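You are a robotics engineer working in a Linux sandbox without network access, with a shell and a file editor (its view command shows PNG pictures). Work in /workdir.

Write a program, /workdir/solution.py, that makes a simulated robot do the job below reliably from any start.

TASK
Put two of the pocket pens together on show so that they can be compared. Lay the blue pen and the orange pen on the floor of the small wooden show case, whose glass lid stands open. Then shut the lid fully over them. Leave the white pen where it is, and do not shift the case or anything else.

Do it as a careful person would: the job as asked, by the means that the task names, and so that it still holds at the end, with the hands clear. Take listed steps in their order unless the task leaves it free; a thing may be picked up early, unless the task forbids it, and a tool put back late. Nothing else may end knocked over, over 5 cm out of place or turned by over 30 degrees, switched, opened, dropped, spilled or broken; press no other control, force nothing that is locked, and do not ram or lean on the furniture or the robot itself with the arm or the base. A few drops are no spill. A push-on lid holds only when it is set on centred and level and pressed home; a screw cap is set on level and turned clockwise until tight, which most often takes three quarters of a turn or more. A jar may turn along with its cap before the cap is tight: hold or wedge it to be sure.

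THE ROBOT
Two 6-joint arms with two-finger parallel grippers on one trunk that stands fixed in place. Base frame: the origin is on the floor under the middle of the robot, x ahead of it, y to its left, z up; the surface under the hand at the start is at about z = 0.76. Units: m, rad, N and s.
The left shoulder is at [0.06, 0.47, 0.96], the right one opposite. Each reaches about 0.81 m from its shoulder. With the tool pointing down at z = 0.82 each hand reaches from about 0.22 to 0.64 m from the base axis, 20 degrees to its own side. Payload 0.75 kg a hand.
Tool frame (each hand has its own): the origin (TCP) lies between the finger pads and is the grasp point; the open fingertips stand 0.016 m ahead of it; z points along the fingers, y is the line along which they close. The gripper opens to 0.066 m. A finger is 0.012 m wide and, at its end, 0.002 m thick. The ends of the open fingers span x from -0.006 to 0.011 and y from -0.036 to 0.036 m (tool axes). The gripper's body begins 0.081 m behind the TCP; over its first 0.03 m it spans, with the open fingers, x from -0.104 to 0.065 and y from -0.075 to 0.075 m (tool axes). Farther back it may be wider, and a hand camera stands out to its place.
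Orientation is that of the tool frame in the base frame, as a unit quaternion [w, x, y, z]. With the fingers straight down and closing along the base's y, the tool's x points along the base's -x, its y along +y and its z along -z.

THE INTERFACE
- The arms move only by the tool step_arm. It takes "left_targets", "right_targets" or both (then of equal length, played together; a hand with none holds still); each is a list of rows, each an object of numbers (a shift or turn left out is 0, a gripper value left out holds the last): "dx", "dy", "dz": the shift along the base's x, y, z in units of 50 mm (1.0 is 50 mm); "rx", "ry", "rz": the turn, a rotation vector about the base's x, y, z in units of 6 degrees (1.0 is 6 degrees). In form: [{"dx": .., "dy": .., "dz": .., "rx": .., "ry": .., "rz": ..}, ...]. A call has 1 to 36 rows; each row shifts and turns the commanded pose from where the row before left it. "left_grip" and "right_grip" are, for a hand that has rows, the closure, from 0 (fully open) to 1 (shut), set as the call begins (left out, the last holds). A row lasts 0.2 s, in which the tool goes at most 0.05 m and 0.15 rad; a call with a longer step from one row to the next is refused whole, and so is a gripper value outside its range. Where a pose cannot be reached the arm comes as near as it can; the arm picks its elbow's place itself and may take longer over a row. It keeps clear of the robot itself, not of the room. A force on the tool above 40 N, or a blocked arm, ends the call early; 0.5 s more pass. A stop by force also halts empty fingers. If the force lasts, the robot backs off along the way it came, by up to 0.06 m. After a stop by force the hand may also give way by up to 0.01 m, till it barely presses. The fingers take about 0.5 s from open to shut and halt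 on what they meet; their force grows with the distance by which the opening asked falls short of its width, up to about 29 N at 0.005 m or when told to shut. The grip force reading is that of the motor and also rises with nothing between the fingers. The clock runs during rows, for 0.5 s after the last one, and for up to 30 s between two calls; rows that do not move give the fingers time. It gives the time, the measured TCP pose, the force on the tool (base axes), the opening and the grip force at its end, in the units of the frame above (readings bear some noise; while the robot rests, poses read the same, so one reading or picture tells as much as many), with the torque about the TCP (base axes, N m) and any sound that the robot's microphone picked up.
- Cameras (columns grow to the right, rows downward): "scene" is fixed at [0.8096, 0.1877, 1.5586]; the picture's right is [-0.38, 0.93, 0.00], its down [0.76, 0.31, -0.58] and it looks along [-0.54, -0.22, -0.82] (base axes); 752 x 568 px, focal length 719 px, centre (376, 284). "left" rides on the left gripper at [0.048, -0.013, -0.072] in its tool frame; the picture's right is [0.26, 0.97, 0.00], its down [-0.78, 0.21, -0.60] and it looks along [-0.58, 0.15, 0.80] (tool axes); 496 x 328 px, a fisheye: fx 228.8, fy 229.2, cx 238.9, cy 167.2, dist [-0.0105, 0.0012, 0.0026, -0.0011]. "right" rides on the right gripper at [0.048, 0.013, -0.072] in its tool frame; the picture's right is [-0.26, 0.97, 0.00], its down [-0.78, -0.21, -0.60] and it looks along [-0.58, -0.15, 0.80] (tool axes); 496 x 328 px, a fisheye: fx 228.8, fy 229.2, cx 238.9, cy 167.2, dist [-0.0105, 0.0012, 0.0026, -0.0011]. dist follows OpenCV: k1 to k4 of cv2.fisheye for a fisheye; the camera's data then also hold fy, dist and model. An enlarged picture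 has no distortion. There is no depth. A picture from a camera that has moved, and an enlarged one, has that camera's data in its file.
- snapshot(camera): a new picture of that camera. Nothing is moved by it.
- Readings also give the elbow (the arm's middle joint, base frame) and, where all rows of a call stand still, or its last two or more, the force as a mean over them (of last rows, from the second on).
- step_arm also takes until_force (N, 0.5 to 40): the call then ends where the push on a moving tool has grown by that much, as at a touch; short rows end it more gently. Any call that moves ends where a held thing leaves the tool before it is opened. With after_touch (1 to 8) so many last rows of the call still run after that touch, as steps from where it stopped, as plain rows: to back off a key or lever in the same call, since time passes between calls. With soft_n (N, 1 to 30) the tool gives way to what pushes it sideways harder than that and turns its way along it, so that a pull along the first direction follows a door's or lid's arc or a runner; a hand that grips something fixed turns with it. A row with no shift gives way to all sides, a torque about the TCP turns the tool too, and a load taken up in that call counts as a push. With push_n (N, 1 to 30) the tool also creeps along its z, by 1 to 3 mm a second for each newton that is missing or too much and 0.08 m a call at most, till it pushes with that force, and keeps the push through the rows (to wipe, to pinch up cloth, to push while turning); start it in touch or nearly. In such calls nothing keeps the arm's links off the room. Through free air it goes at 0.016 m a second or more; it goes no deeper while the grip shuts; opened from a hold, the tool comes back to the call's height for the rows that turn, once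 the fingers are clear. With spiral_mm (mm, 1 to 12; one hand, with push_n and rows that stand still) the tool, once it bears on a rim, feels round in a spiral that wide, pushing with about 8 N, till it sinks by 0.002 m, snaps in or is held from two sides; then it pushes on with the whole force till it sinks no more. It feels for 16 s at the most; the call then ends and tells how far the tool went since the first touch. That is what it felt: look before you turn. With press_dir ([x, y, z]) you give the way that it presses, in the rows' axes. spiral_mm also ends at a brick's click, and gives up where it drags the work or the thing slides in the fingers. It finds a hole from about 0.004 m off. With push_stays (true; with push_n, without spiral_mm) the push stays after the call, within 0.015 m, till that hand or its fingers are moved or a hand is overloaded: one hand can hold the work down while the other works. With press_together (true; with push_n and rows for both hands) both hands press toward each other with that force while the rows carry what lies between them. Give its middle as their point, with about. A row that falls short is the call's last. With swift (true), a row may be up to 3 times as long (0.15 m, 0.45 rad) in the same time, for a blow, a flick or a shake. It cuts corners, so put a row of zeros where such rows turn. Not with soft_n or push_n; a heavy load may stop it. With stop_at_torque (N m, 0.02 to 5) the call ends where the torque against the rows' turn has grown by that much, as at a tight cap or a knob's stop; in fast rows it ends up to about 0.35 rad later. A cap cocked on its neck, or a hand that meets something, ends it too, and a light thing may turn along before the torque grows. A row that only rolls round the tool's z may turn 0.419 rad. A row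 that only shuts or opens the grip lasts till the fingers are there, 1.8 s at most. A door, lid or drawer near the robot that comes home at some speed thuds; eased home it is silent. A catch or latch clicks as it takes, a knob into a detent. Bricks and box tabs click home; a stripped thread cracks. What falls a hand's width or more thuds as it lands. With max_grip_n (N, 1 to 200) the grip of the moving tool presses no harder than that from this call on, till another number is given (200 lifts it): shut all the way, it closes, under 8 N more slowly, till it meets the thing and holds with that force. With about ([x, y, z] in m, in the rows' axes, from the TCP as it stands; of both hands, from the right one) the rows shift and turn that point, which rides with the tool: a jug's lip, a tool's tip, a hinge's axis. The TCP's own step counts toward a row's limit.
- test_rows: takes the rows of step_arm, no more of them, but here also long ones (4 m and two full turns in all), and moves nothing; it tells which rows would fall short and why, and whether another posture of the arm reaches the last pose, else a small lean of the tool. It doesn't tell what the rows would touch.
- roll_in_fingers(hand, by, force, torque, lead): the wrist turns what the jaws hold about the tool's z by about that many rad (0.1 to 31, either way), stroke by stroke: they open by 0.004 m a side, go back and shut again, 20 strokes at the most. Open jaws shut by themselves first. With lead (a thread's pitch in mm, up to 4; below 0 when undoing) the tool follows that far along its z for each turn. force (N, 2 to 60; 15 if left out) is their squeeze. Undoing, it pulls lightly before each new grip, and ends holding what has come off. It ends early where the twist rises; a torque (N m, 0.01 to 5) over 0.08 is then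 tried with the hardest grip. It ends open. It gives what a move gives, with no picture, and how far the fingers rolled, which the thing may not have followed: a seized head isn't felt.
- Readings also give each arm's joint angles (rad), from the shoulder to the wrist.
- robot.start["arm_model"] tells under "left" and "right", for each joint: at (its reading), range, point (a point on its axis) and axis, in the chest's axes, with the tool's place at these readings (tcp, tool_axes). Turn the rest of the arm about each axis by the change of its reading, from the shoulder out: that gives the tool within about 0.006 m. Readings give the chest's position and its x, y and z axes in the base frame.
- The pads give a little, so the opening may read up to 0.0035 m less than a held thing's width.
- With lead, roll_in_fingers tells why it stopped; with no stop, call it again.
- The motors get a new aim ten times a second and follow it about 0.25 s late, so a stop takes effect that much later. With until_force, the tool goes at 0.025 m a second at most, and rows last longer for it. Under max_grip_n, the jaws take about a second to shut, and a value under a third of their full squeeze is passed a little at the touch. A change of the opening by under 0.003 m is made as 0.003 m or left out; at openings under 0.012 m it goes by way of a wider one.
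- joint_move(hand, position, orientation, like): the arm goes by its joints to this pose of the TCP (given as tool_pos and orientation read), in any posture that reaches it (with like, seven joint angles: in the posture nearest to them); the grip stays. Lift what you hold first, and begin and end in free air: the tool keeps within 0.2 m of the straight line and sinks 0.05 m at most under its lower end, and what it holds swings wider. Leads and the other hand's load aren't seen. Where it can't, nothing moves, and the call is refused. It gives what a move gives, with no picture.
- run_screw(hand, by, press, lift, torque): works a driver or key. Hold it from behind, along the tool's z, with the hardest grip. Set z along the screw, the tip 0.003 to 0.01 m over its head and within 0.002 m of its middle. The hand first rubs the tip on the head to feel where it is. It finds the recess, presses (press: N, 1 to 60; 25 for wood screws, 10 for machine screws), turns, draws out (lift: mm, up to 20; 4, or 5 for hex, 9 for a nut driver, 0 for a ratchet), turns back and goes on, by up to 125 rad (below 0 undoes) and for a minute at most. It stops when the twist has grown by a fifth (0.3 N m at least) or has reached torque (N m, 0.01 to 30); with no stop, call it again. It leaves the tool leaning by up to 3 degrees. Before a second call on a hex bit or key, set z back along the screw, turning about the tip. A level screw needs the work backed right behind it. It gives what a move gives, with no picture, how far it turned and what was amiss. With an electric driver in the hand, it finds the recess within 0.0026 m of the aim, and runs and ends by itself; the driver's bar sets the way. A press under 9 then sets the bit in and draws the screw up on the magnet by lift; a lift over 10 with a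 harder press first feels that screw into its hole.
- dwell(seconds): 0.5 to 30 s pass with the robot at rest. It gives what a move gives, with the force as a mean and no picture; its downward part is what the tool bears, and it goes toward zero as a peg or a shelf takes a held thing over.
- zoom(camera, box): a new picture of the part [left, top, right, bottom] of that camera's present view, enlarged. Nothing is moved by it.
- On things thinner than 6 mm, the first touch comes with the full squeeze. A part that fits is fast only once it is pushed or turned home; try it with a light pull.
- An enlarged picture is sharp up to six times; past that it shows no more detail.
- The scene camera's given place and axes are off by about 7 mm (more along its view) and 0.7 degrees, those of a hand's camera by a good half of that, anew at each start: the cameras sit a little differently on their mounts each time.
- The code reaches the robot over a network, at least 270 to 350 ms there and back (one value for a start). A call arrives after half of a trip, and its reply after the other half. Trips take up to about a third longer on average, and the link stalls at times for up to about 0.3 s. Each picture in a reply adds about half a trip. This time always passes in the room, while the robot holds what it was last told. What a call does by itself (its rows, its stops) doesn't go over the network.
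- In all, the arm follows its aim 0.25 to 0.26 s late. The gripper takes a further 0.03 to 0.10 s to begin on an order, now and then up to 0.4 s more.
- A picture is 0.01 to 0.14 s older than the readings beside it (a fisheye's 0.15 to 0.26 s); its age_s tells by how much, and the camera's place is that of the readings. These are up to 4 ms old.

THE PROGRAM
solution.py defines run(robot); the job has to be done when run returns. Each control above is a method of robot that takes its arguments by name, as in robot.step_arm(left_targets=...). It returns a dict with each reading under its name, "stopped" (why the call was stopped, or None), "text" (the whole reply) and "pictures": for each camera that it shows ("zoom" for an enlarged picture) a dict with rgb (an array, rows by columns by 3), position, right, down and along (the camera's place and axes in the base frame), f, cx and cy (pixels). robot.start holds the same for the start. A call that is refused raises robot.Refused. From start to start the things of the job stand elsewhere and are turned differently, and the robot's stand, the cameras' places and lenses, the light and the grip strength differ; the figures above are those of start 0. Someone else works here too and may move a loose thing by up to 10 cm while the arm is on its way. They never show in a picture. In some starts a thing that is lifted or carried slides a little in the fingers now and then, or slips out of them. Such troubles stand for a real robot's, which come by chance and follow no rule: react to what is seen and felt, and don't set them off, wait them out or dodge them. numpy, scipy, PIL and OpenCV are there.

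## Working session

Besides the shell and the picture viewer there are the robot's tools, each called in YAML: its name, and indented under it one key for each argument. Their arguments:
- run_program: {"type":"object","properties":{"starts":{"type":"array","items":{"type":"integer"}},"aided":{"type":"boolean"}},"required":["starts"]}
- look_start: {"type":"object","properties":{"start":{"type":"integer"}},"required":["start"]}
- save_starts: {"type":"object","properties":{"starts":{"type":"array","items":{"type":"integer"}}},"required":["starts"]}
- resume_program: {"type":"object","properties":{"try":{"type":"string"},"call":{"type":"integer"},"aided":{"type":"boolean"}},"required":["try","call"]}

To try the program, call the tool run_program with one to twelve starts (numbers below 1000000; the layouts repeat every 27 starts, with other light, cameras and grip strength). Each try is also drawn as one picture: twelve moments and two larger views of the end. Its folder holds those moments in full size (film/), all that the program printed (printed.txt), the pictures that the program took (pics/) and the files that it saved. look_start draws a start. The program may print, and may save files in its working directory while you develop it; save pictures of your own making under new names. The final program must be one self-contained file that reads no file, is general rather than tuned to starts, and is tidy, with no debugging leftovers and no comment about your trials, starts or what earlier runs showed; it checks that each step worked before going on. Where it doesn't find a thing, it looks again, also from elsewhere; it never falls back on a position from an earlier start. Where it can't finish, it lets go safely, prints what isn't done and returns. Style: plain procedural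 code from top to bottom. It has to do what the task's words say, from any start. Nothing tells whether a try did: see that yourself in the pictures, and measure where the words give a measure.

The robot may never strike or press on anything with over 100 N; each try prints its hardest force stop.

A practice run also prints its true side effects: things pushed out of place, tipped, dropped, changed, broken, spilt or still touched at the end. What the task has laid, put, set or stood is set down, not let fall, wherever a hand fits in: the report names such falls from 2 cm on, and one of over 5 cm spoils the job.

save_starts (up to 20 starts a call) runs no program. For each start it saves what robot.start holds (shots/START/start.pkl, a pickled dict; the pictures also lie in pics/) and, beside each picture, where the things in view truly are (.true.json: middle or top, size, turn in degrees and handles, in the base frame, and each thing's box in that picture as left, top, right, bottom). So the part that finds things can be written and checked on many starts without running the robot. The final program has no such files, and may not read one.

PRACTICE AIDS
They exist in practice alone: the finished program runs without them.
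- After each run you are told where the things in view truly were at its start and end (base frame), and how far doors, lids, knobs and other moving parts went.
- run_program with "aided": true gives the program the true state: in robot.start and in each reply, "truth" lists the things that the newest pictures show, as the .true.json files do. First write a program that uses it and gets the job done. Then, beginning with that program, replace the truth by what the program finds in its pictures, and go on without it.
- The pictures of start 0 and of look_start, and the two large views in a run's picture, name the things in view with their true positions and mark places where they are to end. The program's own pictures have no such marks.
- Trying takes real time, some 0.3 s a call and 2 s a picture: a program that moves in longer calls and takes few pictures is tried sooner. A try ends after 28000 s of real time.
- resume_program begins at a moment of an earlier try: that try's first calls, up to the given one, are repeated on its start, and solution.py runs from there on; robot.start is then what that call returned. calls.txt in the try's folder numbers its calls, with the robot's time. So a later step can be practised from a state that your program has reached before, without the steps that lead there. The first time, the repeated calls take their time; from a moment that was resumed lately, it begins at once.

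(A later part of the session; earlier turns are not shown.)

```bash
cd /workdir; cat > dev/mont.py <<'E'
import sys,numpy as np
from PIL import Image,ImageDraw
def mont(files,out,cols,scale=1.0,labels=None):
    ims=[Image.open(f).convert('RGB') if isinstance(f,str) else Image.fromarray(f) for f in files]
    ims=[i.resize((int(i.width*scale),int(i.height*scale)),Image.LANCZOS) for i in ims]
    w=max(i.width for i in ims);h=max(i.height for i in ims)
    rows=(len(ims)+cols-1)//cols
    M=Image.new('RGB',(w*cols,h*rows))
    for k,i in enumerate(ims):
        M.paste(i,(k%cols*w,k//cols*h))
        l=labels[k] if labels else (files[k] if isinstance(files[k],str) else str(k))
        ImageDraw.Draw(M).text((k%cols*w+3,k//cols*h+3),str(l)[-40:],fill=(255,255,0),stroke_width=1,stroke_fill=(0,0,0))
    M.save(out)
if __name__=='__main__':
    mont(sys.argv[4:],sys.argv[1],int(sys.argv[2]),float(sys.argv[3]))
E
python3 dev/mont.py dev/m1.png 4 0.65 $(for i in $(seq 1 12); do echo shots/$i/pics/000_scene.png; done)
python3 dev/mont.py dev/m2.png 4 0.65 $(for i in $(seq 13 24); do echo shots/$i/pics/000_scene.png; done)
python3 dev/mont.py dev/m3.png 4 0.9 $(for i in $(seq 1 8); do echo shots/$i/pics/000_left.png shots/$i/pics/000_right.png; done)
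```

```text
(no output)
```

View /workdir/dev/m1.png

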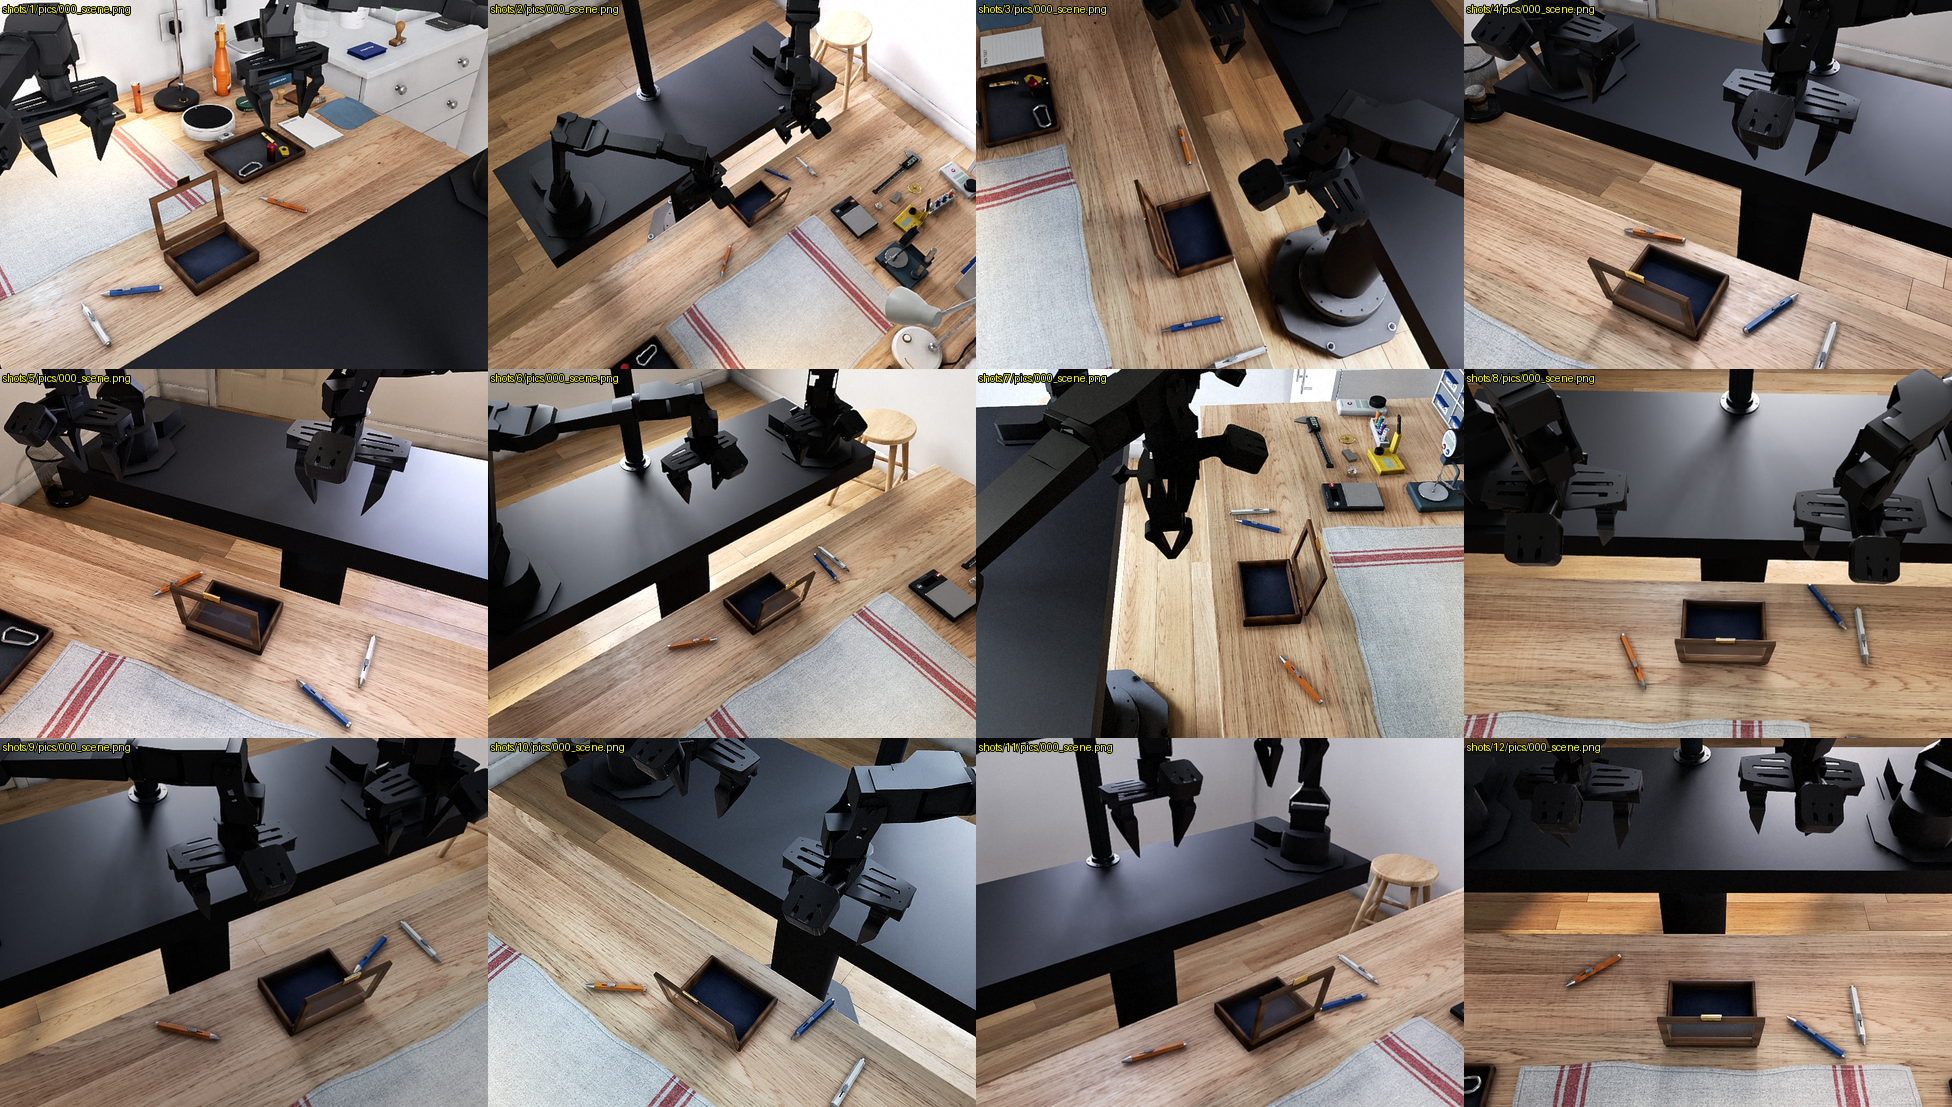

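View /workdir/dev/m2.png

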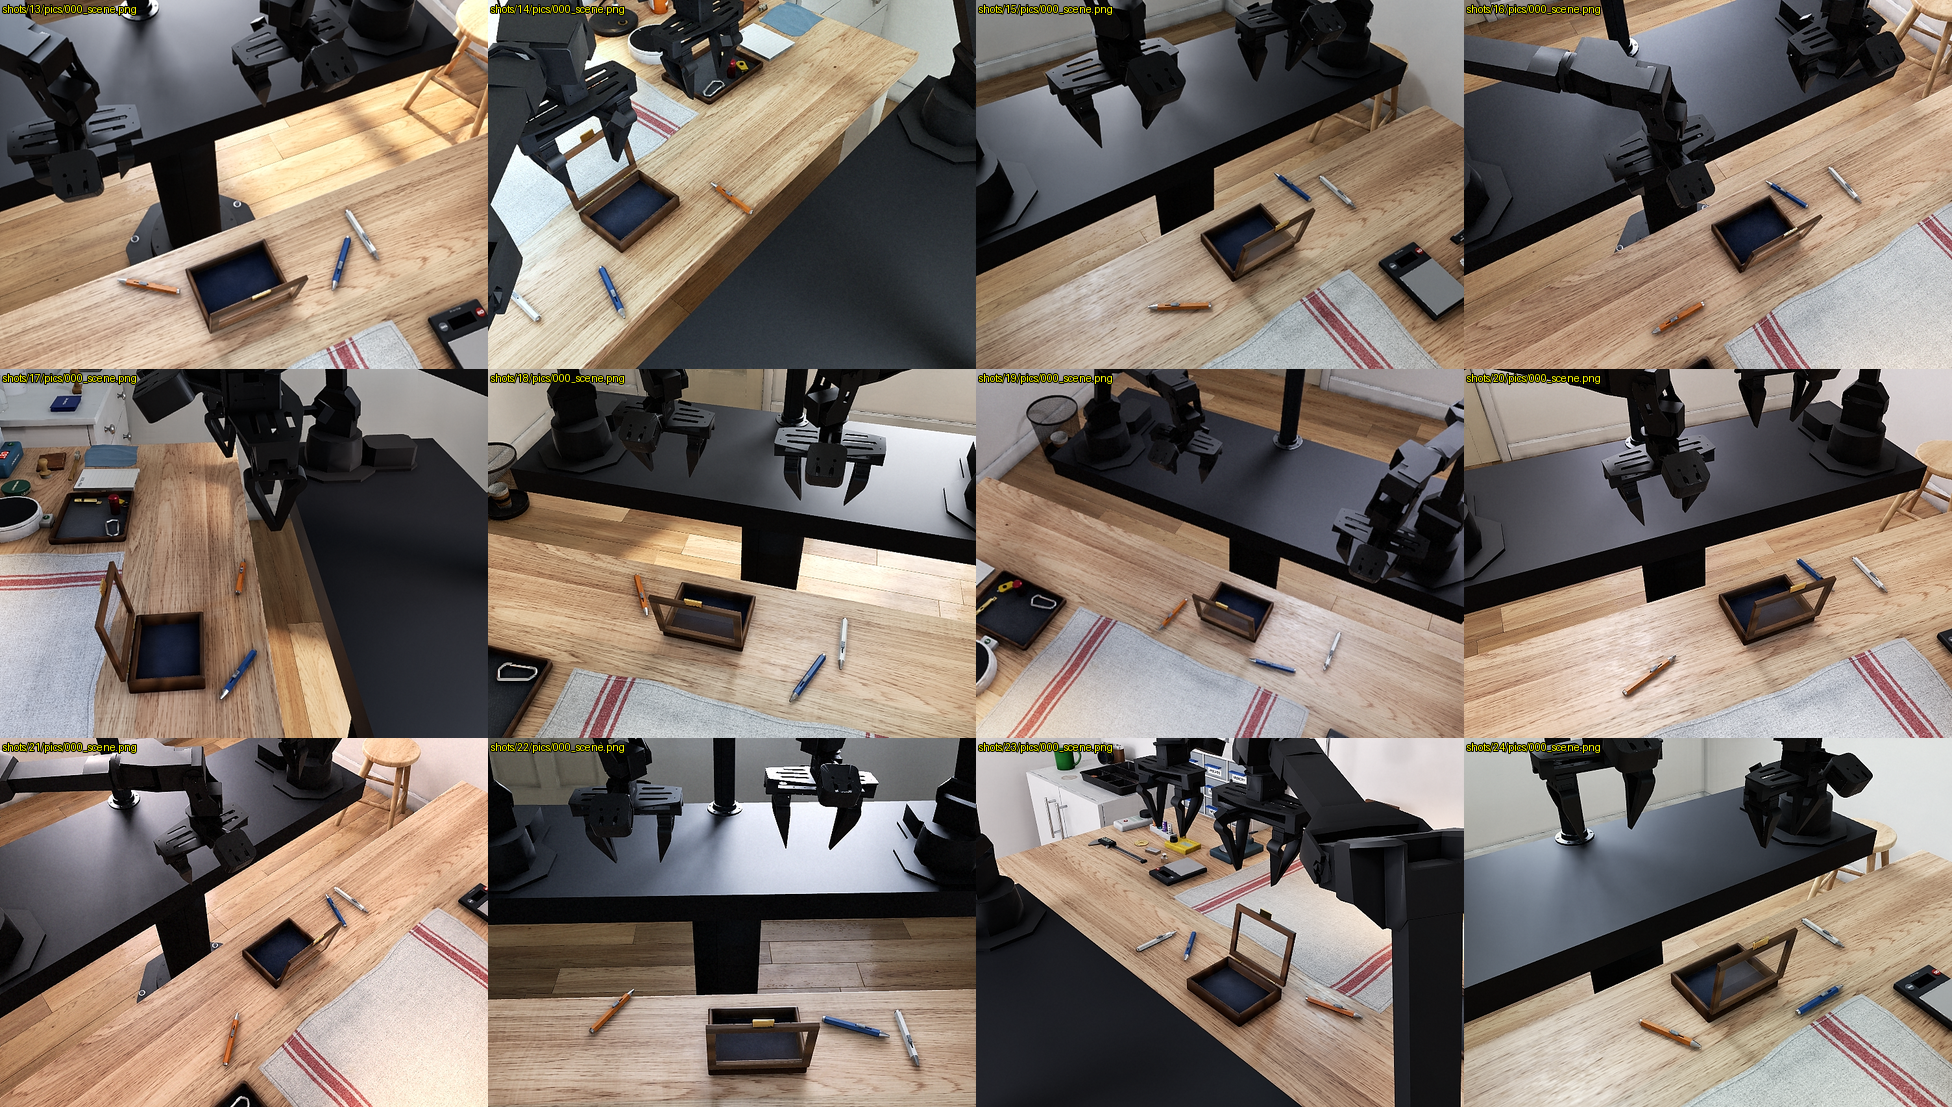

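View /workdir/dev/m3.png

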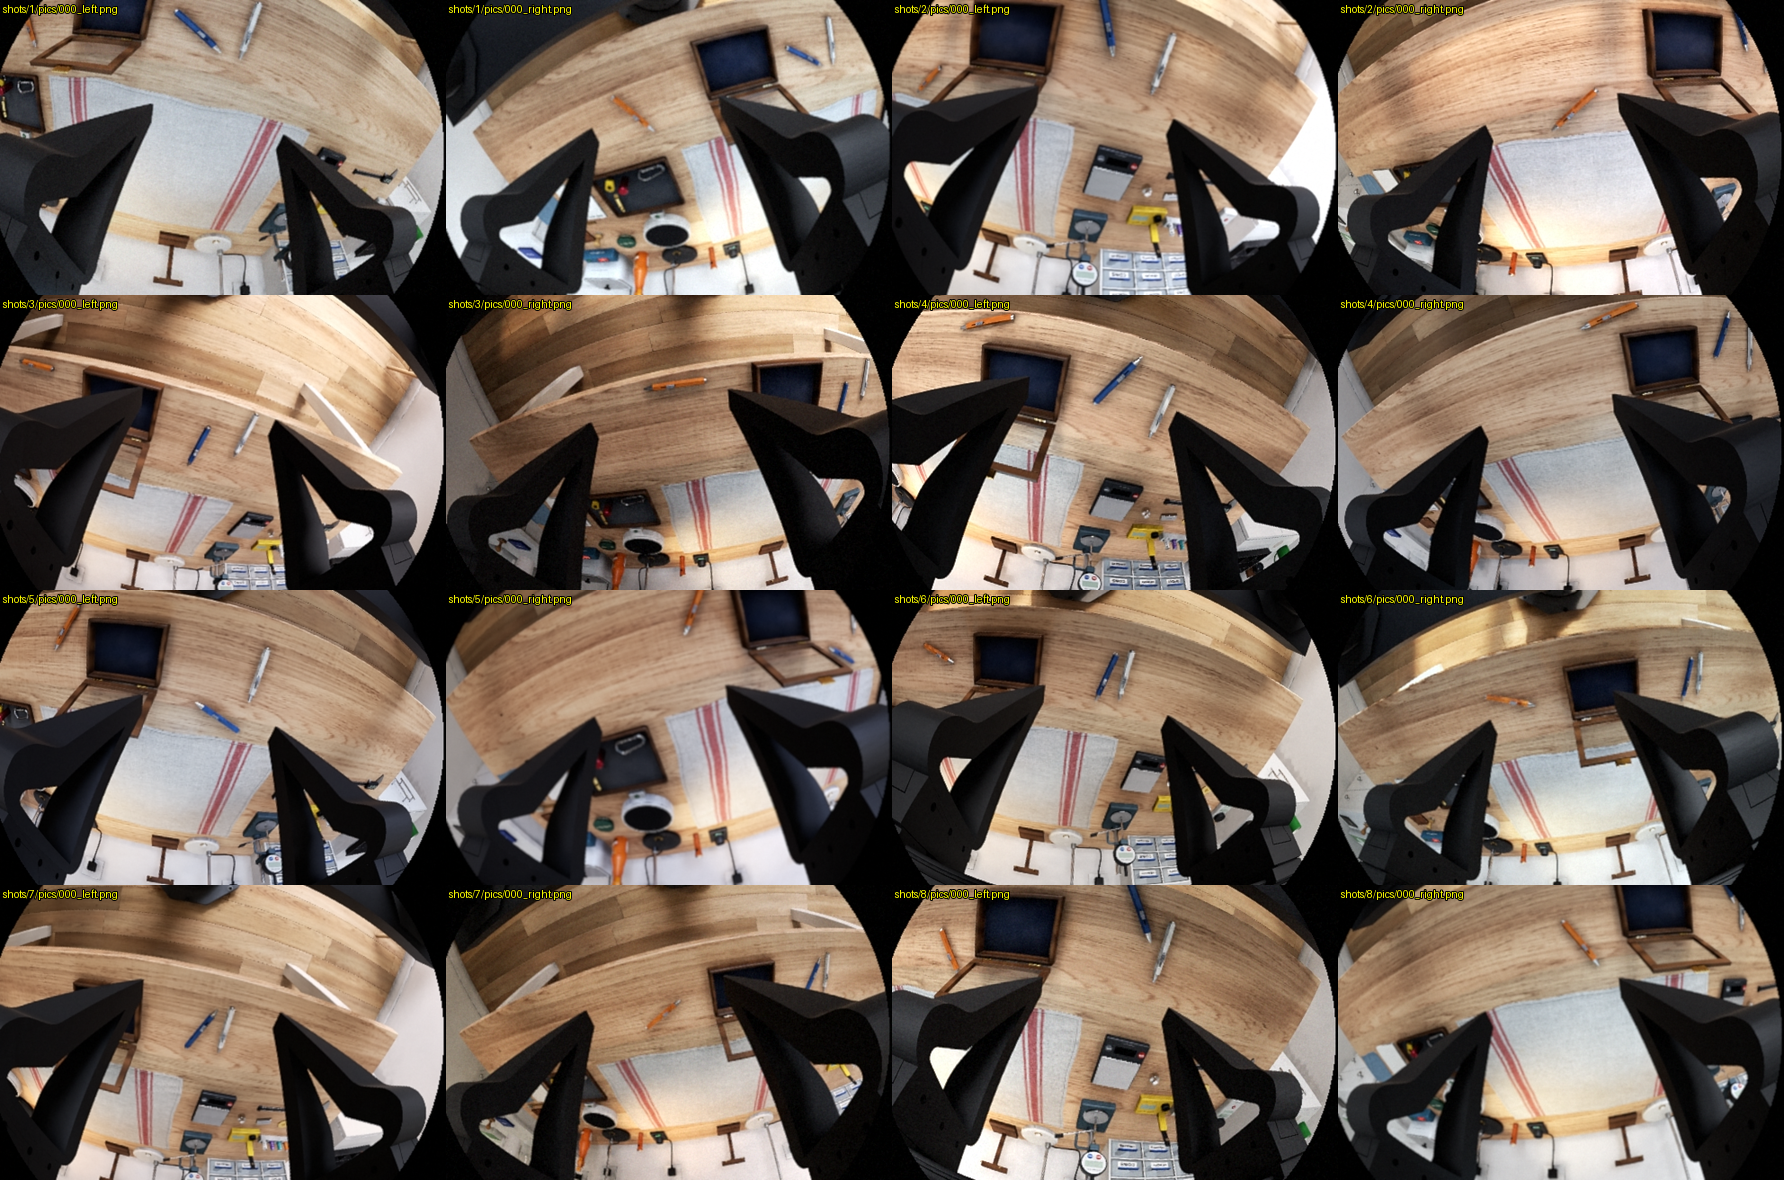

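```bash
cd /workdir; cat > solution.py <<'E'
import numpy as np, pickle, time
from scipy.spatial.transform import Rotation as Rot

def pose(r,h):
    q=r[h+'_orientation']
    return np.array(r[h+'_tool_pos']), Rot.from_quat([q[1],q[2],q[3],q[0]]).as_matrix()
def rows(dp,rv,n):
    a=np.r_[np.array(dp)/0.05/n, np.degrees(rv)/6/n]
    return [dict(zip(['dx','dy','dz','rx','ry','rz'],map(float,a)))]*n
def run(robot):
    r=robot.start
    print(dir(robot))
    print(r.get('truth'))
    z=robot.zoom(camera='scene',box=[190,280,390,430]); print(z['text'], {k:v for k,v in z['pictures']['zoom'].items() if k!='rgb'}, z['pictures']['zoom']['rgb'].shape)
    z=robot.zoom(camera='scene',box=[420,380,600,530])
    z=robot.zoom(camera='scene',box=[380,0,620,160])
    z=robot.zoom(camera='right',box=[220,10,420,160]); print(z['text'], {k:v for k,v in z['pictures']['zoom'].items() if k!='rgb'}, z['pictures']['zoom']['rgb'].shape)
    z=robot.zoom(camera='right',box=[60,0,440,328]); print(z['text'], {k:v for k,v in z['pictures']['zoom'].items() if k!='rgb'}, z['pictures']['zoom']['rgb'].shape)
    r=robot.step_arm(left_targets=rows([0.05,0.15,0],[0,0,0],6)); print(r['text'], r['pictures'].keys(), r.keys())
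    for k in range(2):
        r=robot.step_arm(right_targets=rows([0,0,0],[0,0,0],1)); print(r['right_tool_pos'],r['right_orientation'],r['t'])
    r=robot.step_arm(right_targets=rows([0,0.10,-0.05],[0,0,0],6),right_grip=0.5); print(r['text'])
    for k in range(2):
        r=robot.step_arm(right_targets=rows([0,0,0],[0,0,0],1)); print(r['right_tool_pos'],r['right_orientation'],r['t'])
    for k in range(5):
        r=robot.step_arm(right_targets=rows([0.002,0,0],[0,0,0],1)); print(r['right_tool_pos'],r['right_orientation'],r['t'],r['right_contact_force'])
    for k in range(5):
        r=robot.step_arm(right_targets=rows([0,0,0.002],[0,0,0],1)); print(r['right_tool_pos'],r['right_orientation'],r['t'],r['right_contact_force'])
    z=robot.snapshot(camera='right'); print(z['text'])
    z=robot.zoom(camera='right',box=[120,0,420,200])
    t=robot.test_rows(right_targets=rows([0.1,0.2,-0.1],[0,0,0],6)); print(t)
E
```

```text
(no output)
```

run_program:
  starts: [0]
  aided: true

```text
start 0: the program ran to its end; ended at 22 s after 24 calls; force stops 0; side effects: none; picture: runs/003_start0/film.png
truly, at the start (base frame, m): blue slider pen middle [0.48, 0.213, 0.765], turned 6.0 degrees; show case floor top [0.43, -0.06, 0.766], turned -90.0 degrees; orange slider pen middle [0.464, -0.201, 0.765], turned 125.0 degrees; show case lid middle [0.501, -0.06, 0.843], turned to 100.0 degrees (shut 0.0, open 100.0); orange pen thumb slider middle [0.458, -0.192, 0.772], slid to 0.0 (shut 0.0, open 0.008); show case middle [0.43, -0.06, 0.773], turned -90.0 degrees; white slider pen middle [0.428, 0.18, 0.765], turned 0.0 degrees; white pen thumb slider middle [0.438, 0.18, 0.772], slid to 0.0 (shut 0.0, open 0.008); carabiner gate middle [0.606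, -0.38, 0.767], turned to -0.0 degrees (shut 0.0, open 32.0); steel carabiner middle [0.619, -0.379, 0.767], turned -82.0 degrees; blue pen thumb slider middle [0.49, 0.214, 0.772], slid to 0.0 (shut 0.0, open 0.008); capsule cap middle [0.62, -0.447, 0.802], turned -90.0 degrees; pill capsule middle [0.62, -0.447, 0.782], turned -90.0 degrees; felt tray middle [0.665, -0.432, 0.768], turned -90.0 degrees
truly, at the end (base frame, m): blue slider pen middle [0.48, 0.213, 0.765], turned 6.0 degrees; show case floor top [0.43, -0.06, 0.766], turned -90.0 degrees; orange slider pen middle [0.464, -0.201, 0.765], turned 125.0 degrees; show case lid middle [0.501, -0.06, 0.843], turned to 100.0 degrees (shut 0.0, open 100.0); show case middle [0.43, -0.06, 0.773], turned -90.0 degrees; orange pen thumb slider middle [0.458, -0.192, 0.772], slid to 0.0 (shut 0.0, open 0.008); white pen thumb slider middle [0.438, 0.18, 0.772], slid to 0.0 (shut 0.0, open 0.008); white slider pen middle [0.428, 0.18, 0.765], turned 0.0 degrees; blue pen thumb slider middle [0.49, 0.214, 0.772], slid to 0.0 (shut 0.0, open 0.008); carabiner gate middle [0.606, -0.38, 0.767], turned to -0.0 degrees (shut 0.0, open 32.0); steel carabiner middle [0.619, -0.379, 0.767], turned -82.0 degrees; tare key middle [0.626, 0.366, 0.777], slid to -0.0 (shut 0.0, open 0.002)
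truly, parts that move: show case lid turns from 0 (shut) to 100 (open) degrees: 100 at the start, 100 to 100 on the way, 100 at the end; orange pen thumb slider slides from 0 (shut) to 8 (open) mm: 0 at the start, 0 to 0 on the way, 0 at the end; white pen thumb slider slides from 0 (shut) to 8 (open) mm: 0 at the start, 0 to 0 on the way, 0 at the end; carabiner gate turns from 0 (shut) to 32 (open) degrees: -0 at the start, -0 to -0 on the way, -0 at the end; blue pen thumb slider slides from 0 (shut) to 8 (open) mm: 0 at the start, 0 to 0 on the way, 0 at the end; tare key slides from 0 (shut) to 2 (open) mm: -0 at the start, -0 to -0 on the way, -0 at the end
 [-0.007, 0.0, 1.0, -0.003] 20.0 [-13.8, -16.2, -6.5]
[0.3751, -0.1015, 0.9703] [-0.006, 0.0, 1.0, -0.002] 21.0 [-14.3, -16.5, -6.3]
taken
{'stopped': None, 'text': 'right hand would fall short: row 3, 4, 5, 6 (row 3: the arm is stretched; short by 0.015 m and 0.0 rad; no clear posture reaches the last pose from here)', 'right hand would fall short': 'row 3, 4, 5, 6 (row 3: the arm is stretched; short by 0.015 m and 0.0 rad; no clear posture reaches the last pose from here)', 'truth': [{'name': 'blue slider pen', 'centre': [0.48, 0.213, 0.765], 'size': [0.108, 0.012, 0.011], 'yaw': 6.0, 'tilt': 0, 'foot_top_z': [0.76, 0.771]}, {'name': 'show case floor', 'top': [0.43, -0.06, 0.766], 'size': [0.128, 0.094], 'yaw': -90.0}, {'name': 'orange slider pen', 'centre': [0.464, -0.201, 0.765], 'size': [0.108, 0.012, 0.011], 'yaw': 125.0, 'tilt': 0, 'foot_top_z': [0.76, 0.771]}, {'name': 'show case lid', 'centre': [0.501, -0.06, 0.843], 'handles': [[0.512, -0.06, 0.905]], 'moves': 'turns', 'axis': [0.0, 1.0, 0.0], 'pivot': [0.487, -0.06, 0.786], 'now': 100.0, 'shut_open': [0.0, 100.0]}, {'name': 'show case', 'centre': [0.43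, -0.06, 0.773], 'size': [0.146, 0.112, 0.026], 'yaw': -90.0, 'tilt': 0, 'foot_top_z': [0.76, 0.786]}, {'name': 'orange pen thumb slider', 'centre': [0.458, -0.192, 0.772], 'handles': [[0.46, -0.194, 0.774]], 'moves': 'slides', 'axis': [-0.57, 0.82, 0.0], 'now': 0.0, 'shut_open': [0.0, 0.008]}, {'name': 'white pen thumb slider', 'centre': [0.438, 0.18, 0.772], 'handles': [[0.436, 0.18, 0.774]], 'moves': 'slides', 'axis': [1.0, 0.0, 0.0], 'now': 0.0, 'shut_open': [0.0, 0.008]}, {'name': 'white slider pen', 'centre': [0.428, 0.18, 0.765], 'size': [0.108, 0.012, 0.011], 'yaw': 0.0, 'tilt': 0, 'foot_top_z': [0.76, 0.771]}, {'name': 'blue pen thumb slider', 'centre': [0.49, 0.214, 0.772], 'handles': [[0.488, 0.214, 0.774]], 'moves': 'slides', 'axis': [0.99, 0.11, 0.0], 'now': 0.0, 'shut_open': [0.0, 0.008]}, {'name': 'carabiner gate', 'centre': [0.606, -0.38, 0.767], 'handles': [[0.605, -0.386, 0.767]], 'moves': 'turns', 'axis': [0.0, 0.0, 1.0], 'pivot': [0.605, -0.363, 0.767], 'now': -0.0, 'shut_open': [0.0, 32.0]}, {'name': 'steel carabiner', 'centre': [0.619, -0.379, 0.767], 'size': [0.073, 0.037, 0.008], 'yaw': -82.0, 'tilt': 0, 'foot_top_z': [0.763, 0.771]}, {'name': 'tare key', 'centre': [0.626, 0.366, 0.777], 'handles': [[0.626, 0.366, 0.779]], 'moves': 'slides', 'axis': [0.0, 0.0, -1.0], 'now': -0.0, 'shut_open': [0.0, 0.002]}], 'pictures': {}}
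```

```bash
cd /workdir; ls runs/003_start0 runs/003_start0/pics; tail -n +3 runs/003_start0/printed.txt | cut -c1-900 | head -90; head -1 runs/003_start0/printed.txt; cat runs/003_start0/calls.txt | cut -c1-150
```

```text
runs/003_start0:
calls.txt
film
film.png
pics
printed.txt
solution.py

runs/003_start0/pics:
000_left.json
000_left.png
000_right.json
000_right.png
000_scene.json
000_scene.png
001_zoom.json
001_zoom.png
002_zoom.json
002_zoom.png
003_zoom.json
003_zoom.png
004_zoom.json
004_zoom.png
005_zoom.json
005_zoom.png
026_right.json
026_right.png
027_zoom.json
027_zoom.png
3.76 times; it has an f, cx and cy of its own {'position': array([0.8096, 0.1877, 1.5586]), 'right': array([-0.3762,  0.9265,  0.    ]), 'down': array([ 0.756,  0.307, -0.578]), 'along': array([-0.5356, -0.2175, -0.816 ]), 'f': 2703.2, 'cx': 699.4, 'cy': 17.0, 'age_s': 0.038} (568, 752, 3)
1.51 times; it has an f, cx and cy of its own {'position': array([ 0.3191, -0.1871,  1.0827]), 'right': array([ 0.2566,  0.9664, -0.0093]), 'down': array([ 0.7839, -0.2024,  0.587 ]), 'along': array([ 0.5654, -0.1579, -0.8095]), 'f': 345.5, 'cx': 34.1, 'cy': 453.3, 'age_s': 0.221} (496, 496, 3)
0.51 times; it has an f, cx and cy of its own {'position': array([ 0.3191, -0.1871,  1.0827]), 'right': array([ 0.2567,  0.9664, -0.0092]), 'down': array([ 0.7839, -0.2025,  0.587 ]), 'along': array([ 0.5654, -0.1579, -0.8095]), 'f': 115.6, 'cx': 247.8, 'cy': 247.8, 'age_s': 0.222} (496, 496, 3)
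t: 4.3
left_tool_pos: [0.3302, 0.2256, 1.082]
left_orientation: [-0.011, 0.001, 1.0, 0.006]
left_contact_force: [13.9, -12.8, 7.9]
left_wrist_torque: [0.3, 0.15, 0.02]
left_opening: 0.066
left_grasp_force: 0.1
left_joint angles: [0.733, 0.037, 0.0, 1.454, 0.007, 1.677, 0.73]
left_elbow: [0.1119, 0.4228, 1.2581]
right_tool_pos: [0.366, -0.2006, 1.0108]
right_orientation: [-0.007, 0.0, 1.0, -0.003]
right_contact_force: [-2.4, -1.1, -0.8]
right_wrist_torque: [0.07, -0.23, -0.05]
right_opening: 0.066
right_grasp_force: 0.0
right_joint angles: [0.719, 0.182, 0.0, 1.503, 0.005, 1.473, 0.717]
right_elbow: [0.1448, -0.3961, 1.2441]
left joints allow a turn about the tool's z of: [3.665, -2.269]
chest position: [-0.0, -0.0, 0.96]
chest axes: [[1.0, 0.0, 0.0], [0.0, 1.0, 0.0], [0.0, 0.0, 1.0]] dict_keys([]) dict_keys(['stopped', 'text', 't', 'left_tool_pos', 'left_orientation', 'left_contact_force', 'left_wrist_torque', 'left_opening', 'left_grasp_force', 'left_joint angles', 'left_elbow', 'right_tool_pos', 'right_orientation', 'right_contact_force', 'right_wrist_torque', 'right_opening', 'right_grasp_force', 'right_joint angles', 'right_elbow', "left joints allow a turn about the tool's z of", 'chest position', 'chest axes', 'truth', 'pictures'])
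[0.366, -0.2006, 1.0108] [-0.007, 0.0, 1.0, -0.003] 5.4
[0.366, -0.2007, 1.0108] [-0.007, 0.0, 1.0, -0.003] 6.4
t: 8.4
left_tool_pos: [0.3302, 0.227, 1.0818]
left_orientation: [-0.011, 0.0, 1.0, 0.006]
left_contact_force: [10.2, -9.9, 5.4]
left_wrist_torque: [0.29, 0.14, 0.04]
left_opening: 0.066
left_grasp_force: 0.1
left_joint angles: [0.728, 0.033, 0.0, 1.457, 0.007, 1.676, 0.728]
left_elbow: [0.1121, 0.4239, 1.258]
right_tool_pos: [0.3645, -0.1049, 0.9618]
right_orientation: [-0.007, 0.0, 1.0, -0.003]
right_contact_force: [-12.6, -15.9, -5.2]
right_wrist_torque: [-0.07, -0.1, 0.03]
right_opening: 0.0329
right_grasp_force: 0.2
right_joint angles: [0.873, 0.44, 0.0, 1.279, 0.007, 1.436, 0.871]
right_elbow: [0.1771, -0.3309, 1.206]
right joints allow a turn about the tool's z of: [2.094, -3.84]
chest position: [-0.0, -0.0, 0.96]
chest axes: [[1.0, 0.0, 0.0], [0.0, 1.0, 0.0], [0.0, 0.0, 1.0]]
[0.365, -0.1041, 0.9622] [-0.006, 0.0, 1.0, -0.003] 9.5
[0.365, -0.1038, 0.9624] [-0.006, 0.0, 1.0, -0.003] 10.5
[0.3656, -0.1034, 0.9614] [-0.006, 0.0, 1.0, -0.003] 11.7 [-14.0, -15.7, -5.2]
[0.3665, -0.1018, 0.9617] [-0.006, -0.001, 1.0, -0.002] 12.7 [-14.7, -15.8, -5.7]
[0.369, -0.1024, 0.9615] [-0.006, 0.0, 1.0, -0.002] 13.7 [-13.9, -15.0, -6.1]
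[0.3711, -0.1024, 0.9614] [-0.006, 0.0, 1.0, -0.002] 14.8 [-14.8, -15.8, -4.9]
[0.3727, -0.1019, 0.9613] [-0.006, 0.0, 1.0, -0.002] 15.8 [-14.2, -16.0, -6.0]
[0.3738, -0.1023, 0.9629] [-0.006, 0.0, 1.0, -0.002] 16.8 [-14.4, -16.4, -6.3]
[0.3736, -0.1024, 0.9647] [-0.006, 0.0, 1.0, -0.003] 17.9 [-14.1, -17.1, -4.9]
[0.3739, -0.1024, 0.9655] [-0.007, 0.0, 1.0, -0.003] 18.9 [-13.6, -16.3, -5.7]
[0.3738, -0.1024, 0.9673] [-0.007, 0.0, 1.0, -0.003] 20.0 [-13.8, -16.2, -6.5]
[0.3751, -0.1015, 0.9703] [-0.006, 0.0, 1.0, -0.002] 21.0 [-14.3, -16.5, -6.3]
taken
{'stopped': None, 'text': 'right hand would fall short: row 3, 4, 5, 6 (row 3: the arm is stretched; short by 0.015 m and 0.0 rad; no clear posture reaches the last pose from here)', 'right hand would fall short': 'row 3, 4, 5, 6 (row 3: the arm is stretched; short by 0.015 m and 0.0 rad; no clear posture reaches the last pose from here)', 'truth': [{'name': 'blue slider pen', 'centre': [0.48, 0.213, 0.765], 'size': [0.108, 0.012, 0.011], 'yaw': 6.0, 'tilt': 0, 'foot_top_z': [0.76, 0.771]}, {'name': 'show case floor', 'top': [0.43, -0.06, 0.766], 'size': [0.128, 0.094], 'yaw': -90.0}, {'name': 'orange slider pen', 'centre': [0.464, -0.201, 0.765], 'size': [0.108, 0.012, 0.011], 'yaw': 125.0, 'tilt': 0, 'foot_top_z': [0.76, 0.771]}, {'name': 'show case lid', 'centre': [0.501, -0.06, 0.843], 'handles': [[0.512, -0.06, 0.905]], 'moves': 'turns', 'axis': [0.0, 1.0, 0.0], 'pivot': [0.487, -0.
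['Refused', '__class__', '__delattr__', '__dict__', '__dir__', '__doc__', '__eq__', '__firstlineno__', '__format__', '__ge__', '__getattr__', '__getattribute__', '__getstate__', '__gt__', '__hash__', '__init__', '__init_subclass__', '__le__', '__lt__', '__module__', '__ne__', '__new__', '__reduce__', '__reduce_ex__', '__repr__', '__setattr__', '__sizeof__', '__static_attributes__', '__str__', '__subclasshook__', '__weakref__', '_answer', '_n', 'start']
1 0.2 s zoom
2 0.7 s zoom
3 1.2 s zoom
4 1.7 s zoom
5 2.2 s zoom
6 4.3 s step_arm
7 5.4 s step_arm
8 6.4 s step_arm
9 8.4 s step_arm
10 9.5 s step_arm
11 10.5 s step_arm
12 11.7 s step_arm
13 12.7 s step_arm
14 13.7 s step_arm
15 14.8 s step_arm
16 15.8 s step_arm
17 16.8 s step_arm
18 17.9 s step_arm
19 18.9 s step_arm
20 20.0 s step_arm
21 21.0 s step_arm
22 21.3 s snapshot
23 21.8 s zoom
24 22.2 s test_rows
```

```bash
cd /workdir; P=runs/003_start0/pics; python3 dev/mont.py dev/m1.png 3 0.9 $P/001_zoom.png $P/002_zoom.png $P/003_zoom.png $P/004_zoom.png $P/005_zoom.png $P/027_zoom.png; cat $P/004_zoom.json $P/027_zoom.json $P/026_right.json
```

```text
{"position": [0.3191, -0.1871, 1.0827], "right": [0.2566, 0.9664, -0.0093], "down": [0.7839, -0.2024, 0.587], "along": [0.5654, -0.1579, -0.8095], "f": 345.5, "cx": 34.1, "cy": 453.3, "age_s": 0.221}{"position": [0.3278, -0.088, 1.0423], "right": [0.2573, 0.9663, -0.0064], "down": [0.7826, -0.2045, 0.5879], "along": [0.5669, -0.1563, -0.8089], "f": 233.0, "cx": 170.9, "cy": 375.9, "age_s": 0.246}{"position": [0.3278, -0.088, 1.0422], "right": [0.2572, 0.9663, -0.0067], "down": [0.7827, -0.2043, 0.5879], "along": [0.5668, -0.1565, -0.809], "f": 228.8, "cx": 238.9, "cy": 167.2, "fy": 229.2, "dist": [-0.0105, 0.0012, 0.0026, -0.0011], "model": "fisheye", "age_s": 0.222}
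```

View /workdir/dev/m1.png

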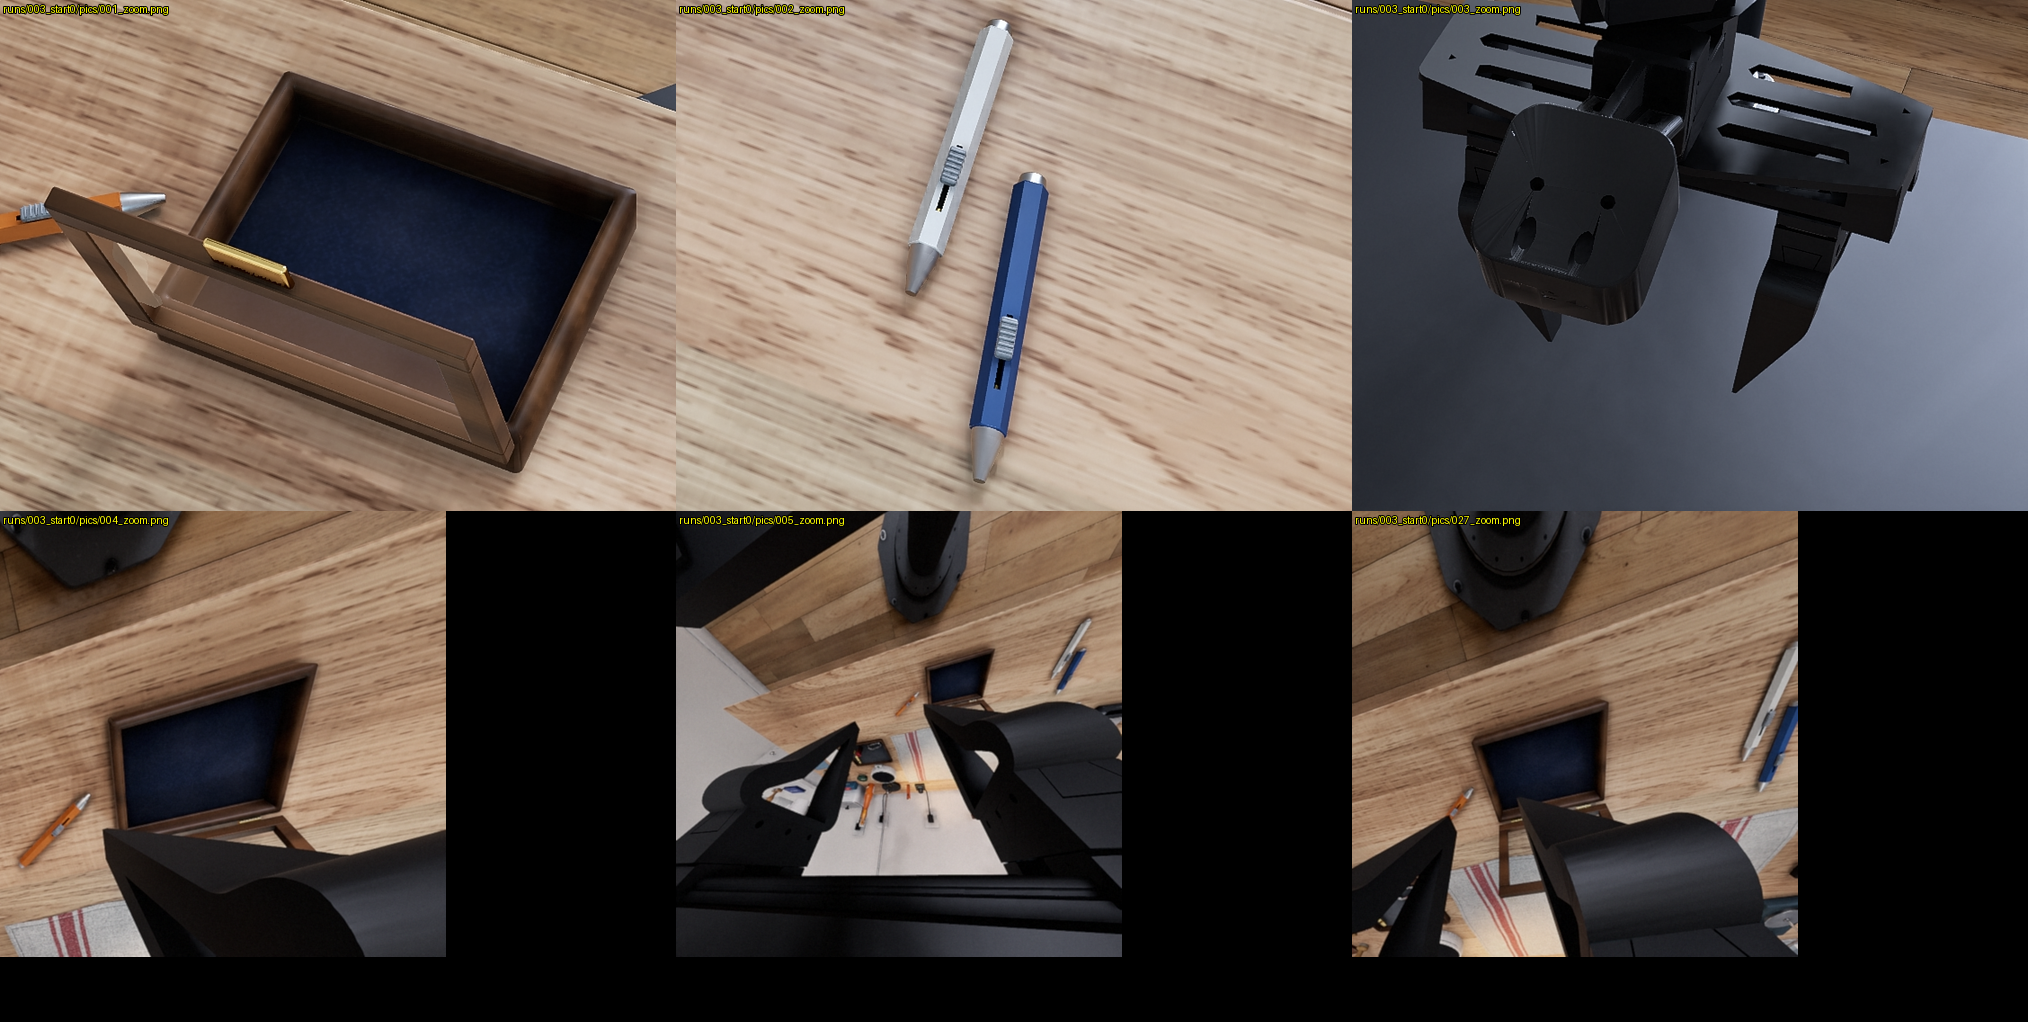

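```bash
cd /workdir; cat > dev/lib0.py <<'E'
import numpy as np, pickle, time
from scipy.spatial.transform import Rotation as Rot
S={}
def pose(h):
    r=S['r']; q=r[h+'_orientation']
    return np.array(r[h+'_tool_pos']), Rot.from_quat([q[1],q[2],q[3],q[0]]).as_matrix()
def rows(dp,rv,n):
    a=np.r_[np.array(dp)/0.05/n, np.degrees(rv)/6/n]
    return [dict(zip(['dx','dy','dz','rx','ry','rz'],map(float,a)))]*n
def ori(psi,al=0,be=0):
    R0=np.diag([-1.,1,-1])
    return Rot.from_euler('z',psi,degrees=True).as_matrix()@Rot.from_euler('x',be,degrees=True).as_matrix()@Rot.from_euler('y',-al,degrees=True).as_matrix()@R0
def go(h,p,R=None,v=0.025,it=1,**kw):
    robot=S['robot']
    for k in range(it):
        p0,R0=pose(h)
        rv=Rot.from_matrix(R@R0.T).as_rotvec() if R is not None else np.zeros(3)
        dp=np.array(p)-p0
        n=int(max(1,np.ceil(np.linalg.norm(dp)/v),np.ceil(np.linalg.norm(rv)/0.12)))
        S['r']=robot.step_arm(**{h+'_targets':rows(dp,rv,min(n,35))+[{'dx':0.}]},**kw)
        if S['r']['stopped']: print('STOP',S['r']['stopped']); break
    return S['r']
def tr(n,r=None):
    for t in (r or S['r']).get('truth',[]):
        if t['name']==n: return t
def show(h,tag=''):
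    r=S['r']; print(tag,r['t'],r[h+'_tool_pos'],r[h+'_orientation'],'F',r[h+'_contact_force'],'q',r[h+'_joint angles'],r[h+'_opening'],r[h+'_grasp_force'])
def proj(c,P):
    d=np.array(P)-c['position']; return np.array([c['cx']+c['f']*(d@c['right'])/(d@c['along']),c['cy']+c['f']*(d@c['down'])/(d@c['along'])])
def zoom_at(P,w):
    c=S['robot'].start['pictures']['scene']; u,v=proj(c,P)
    b=[int(max(0,u-w)),int(max(0,v-w*.75)),int(min(752,u+w)),int(min(568,v+w*.75))]
    return S['robot'].zoom(camera='scene',box=b)
LOG=[]
def snap(h,tag=''):
    z=S['robot'].snapshot(camera=h)
    LOG.append(dict(tag=tag,h=h,pic=z['pictures'][h],r={k:v for k,v in S['r'].items() if k!='pictures'},truth=z.get('truth')))
    pickle.dump(LOG,open('log.pkl','wb'))
    return z
E
cat dev/lib0.py > solution.py; cat >> solution.py <<'E'
def run(robot):
    S['robot']=robot; S['r']=robot.start
    c=robot.start['pictures']['scene']
    R=np.c_[c['along'],np.cross(c['down'],c['along']),c['down']]
    p=np.array([0.45,0.16,1.0])
    go('left',p,R,it=2,left_grip=1-0.012/0.066); show('left')
    zoom_at(p-0.03*R[:,2],100)
    go('left',p,R,left_grip=0); zoom_at(p-0.06*R[:,2],140)
    R2=R@Rot.from_rotvec([0,0,np.pi/2]).as_matrix()
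    go('left',p,R2,it=2,left_grip=1-0.012/0.066); show('left')
    zoom_at(p-0.06*R[:,2],150)
    go('left',[0.35,0.3,1.0],ori(0),left_grip=0)
    for p,R in [([0.40,-0.06,0.95],ori(0,0,0)),([0.40,-0.06,0.93],ori(90,10,-10)),([0.40,-0.03,0.90],ori(90,10,-15)),([0.41,-0.06,0.84],ori(90,15,-15))]:
        go('right',p,R,it=2,right_grip=1-0.012/0.066); show('right'); snap('right')
    go('right',[0.41,-0.06,0.96],ori(90,15,-15),right_grip=0.3)
    go('right',[0.505,-0.06,0.96],ori(90,10,-15),it=2); snap('right')
    R=ori(90,10,-15)
    go('right',[0.51,-0.06,0.905],R,it=2,v=0.01); show('right'); snap('right'); zoom_at([0.48,-0.06,0.86],130)
    for a in [90,80,70,60,50]:
        t=np.radians(a)
        go('right',[0.487-0.12*np.cos(t),-0.06,0.786+0.12*np.sin(t)+ (90-a)*0.0001],R,v=0.005); show('right',a)
        z=zoom_at([0.46,-0.06,0.86],130); print(tr('show case lid',z),tr('show case',z))
E
```

```text
(no output)
```

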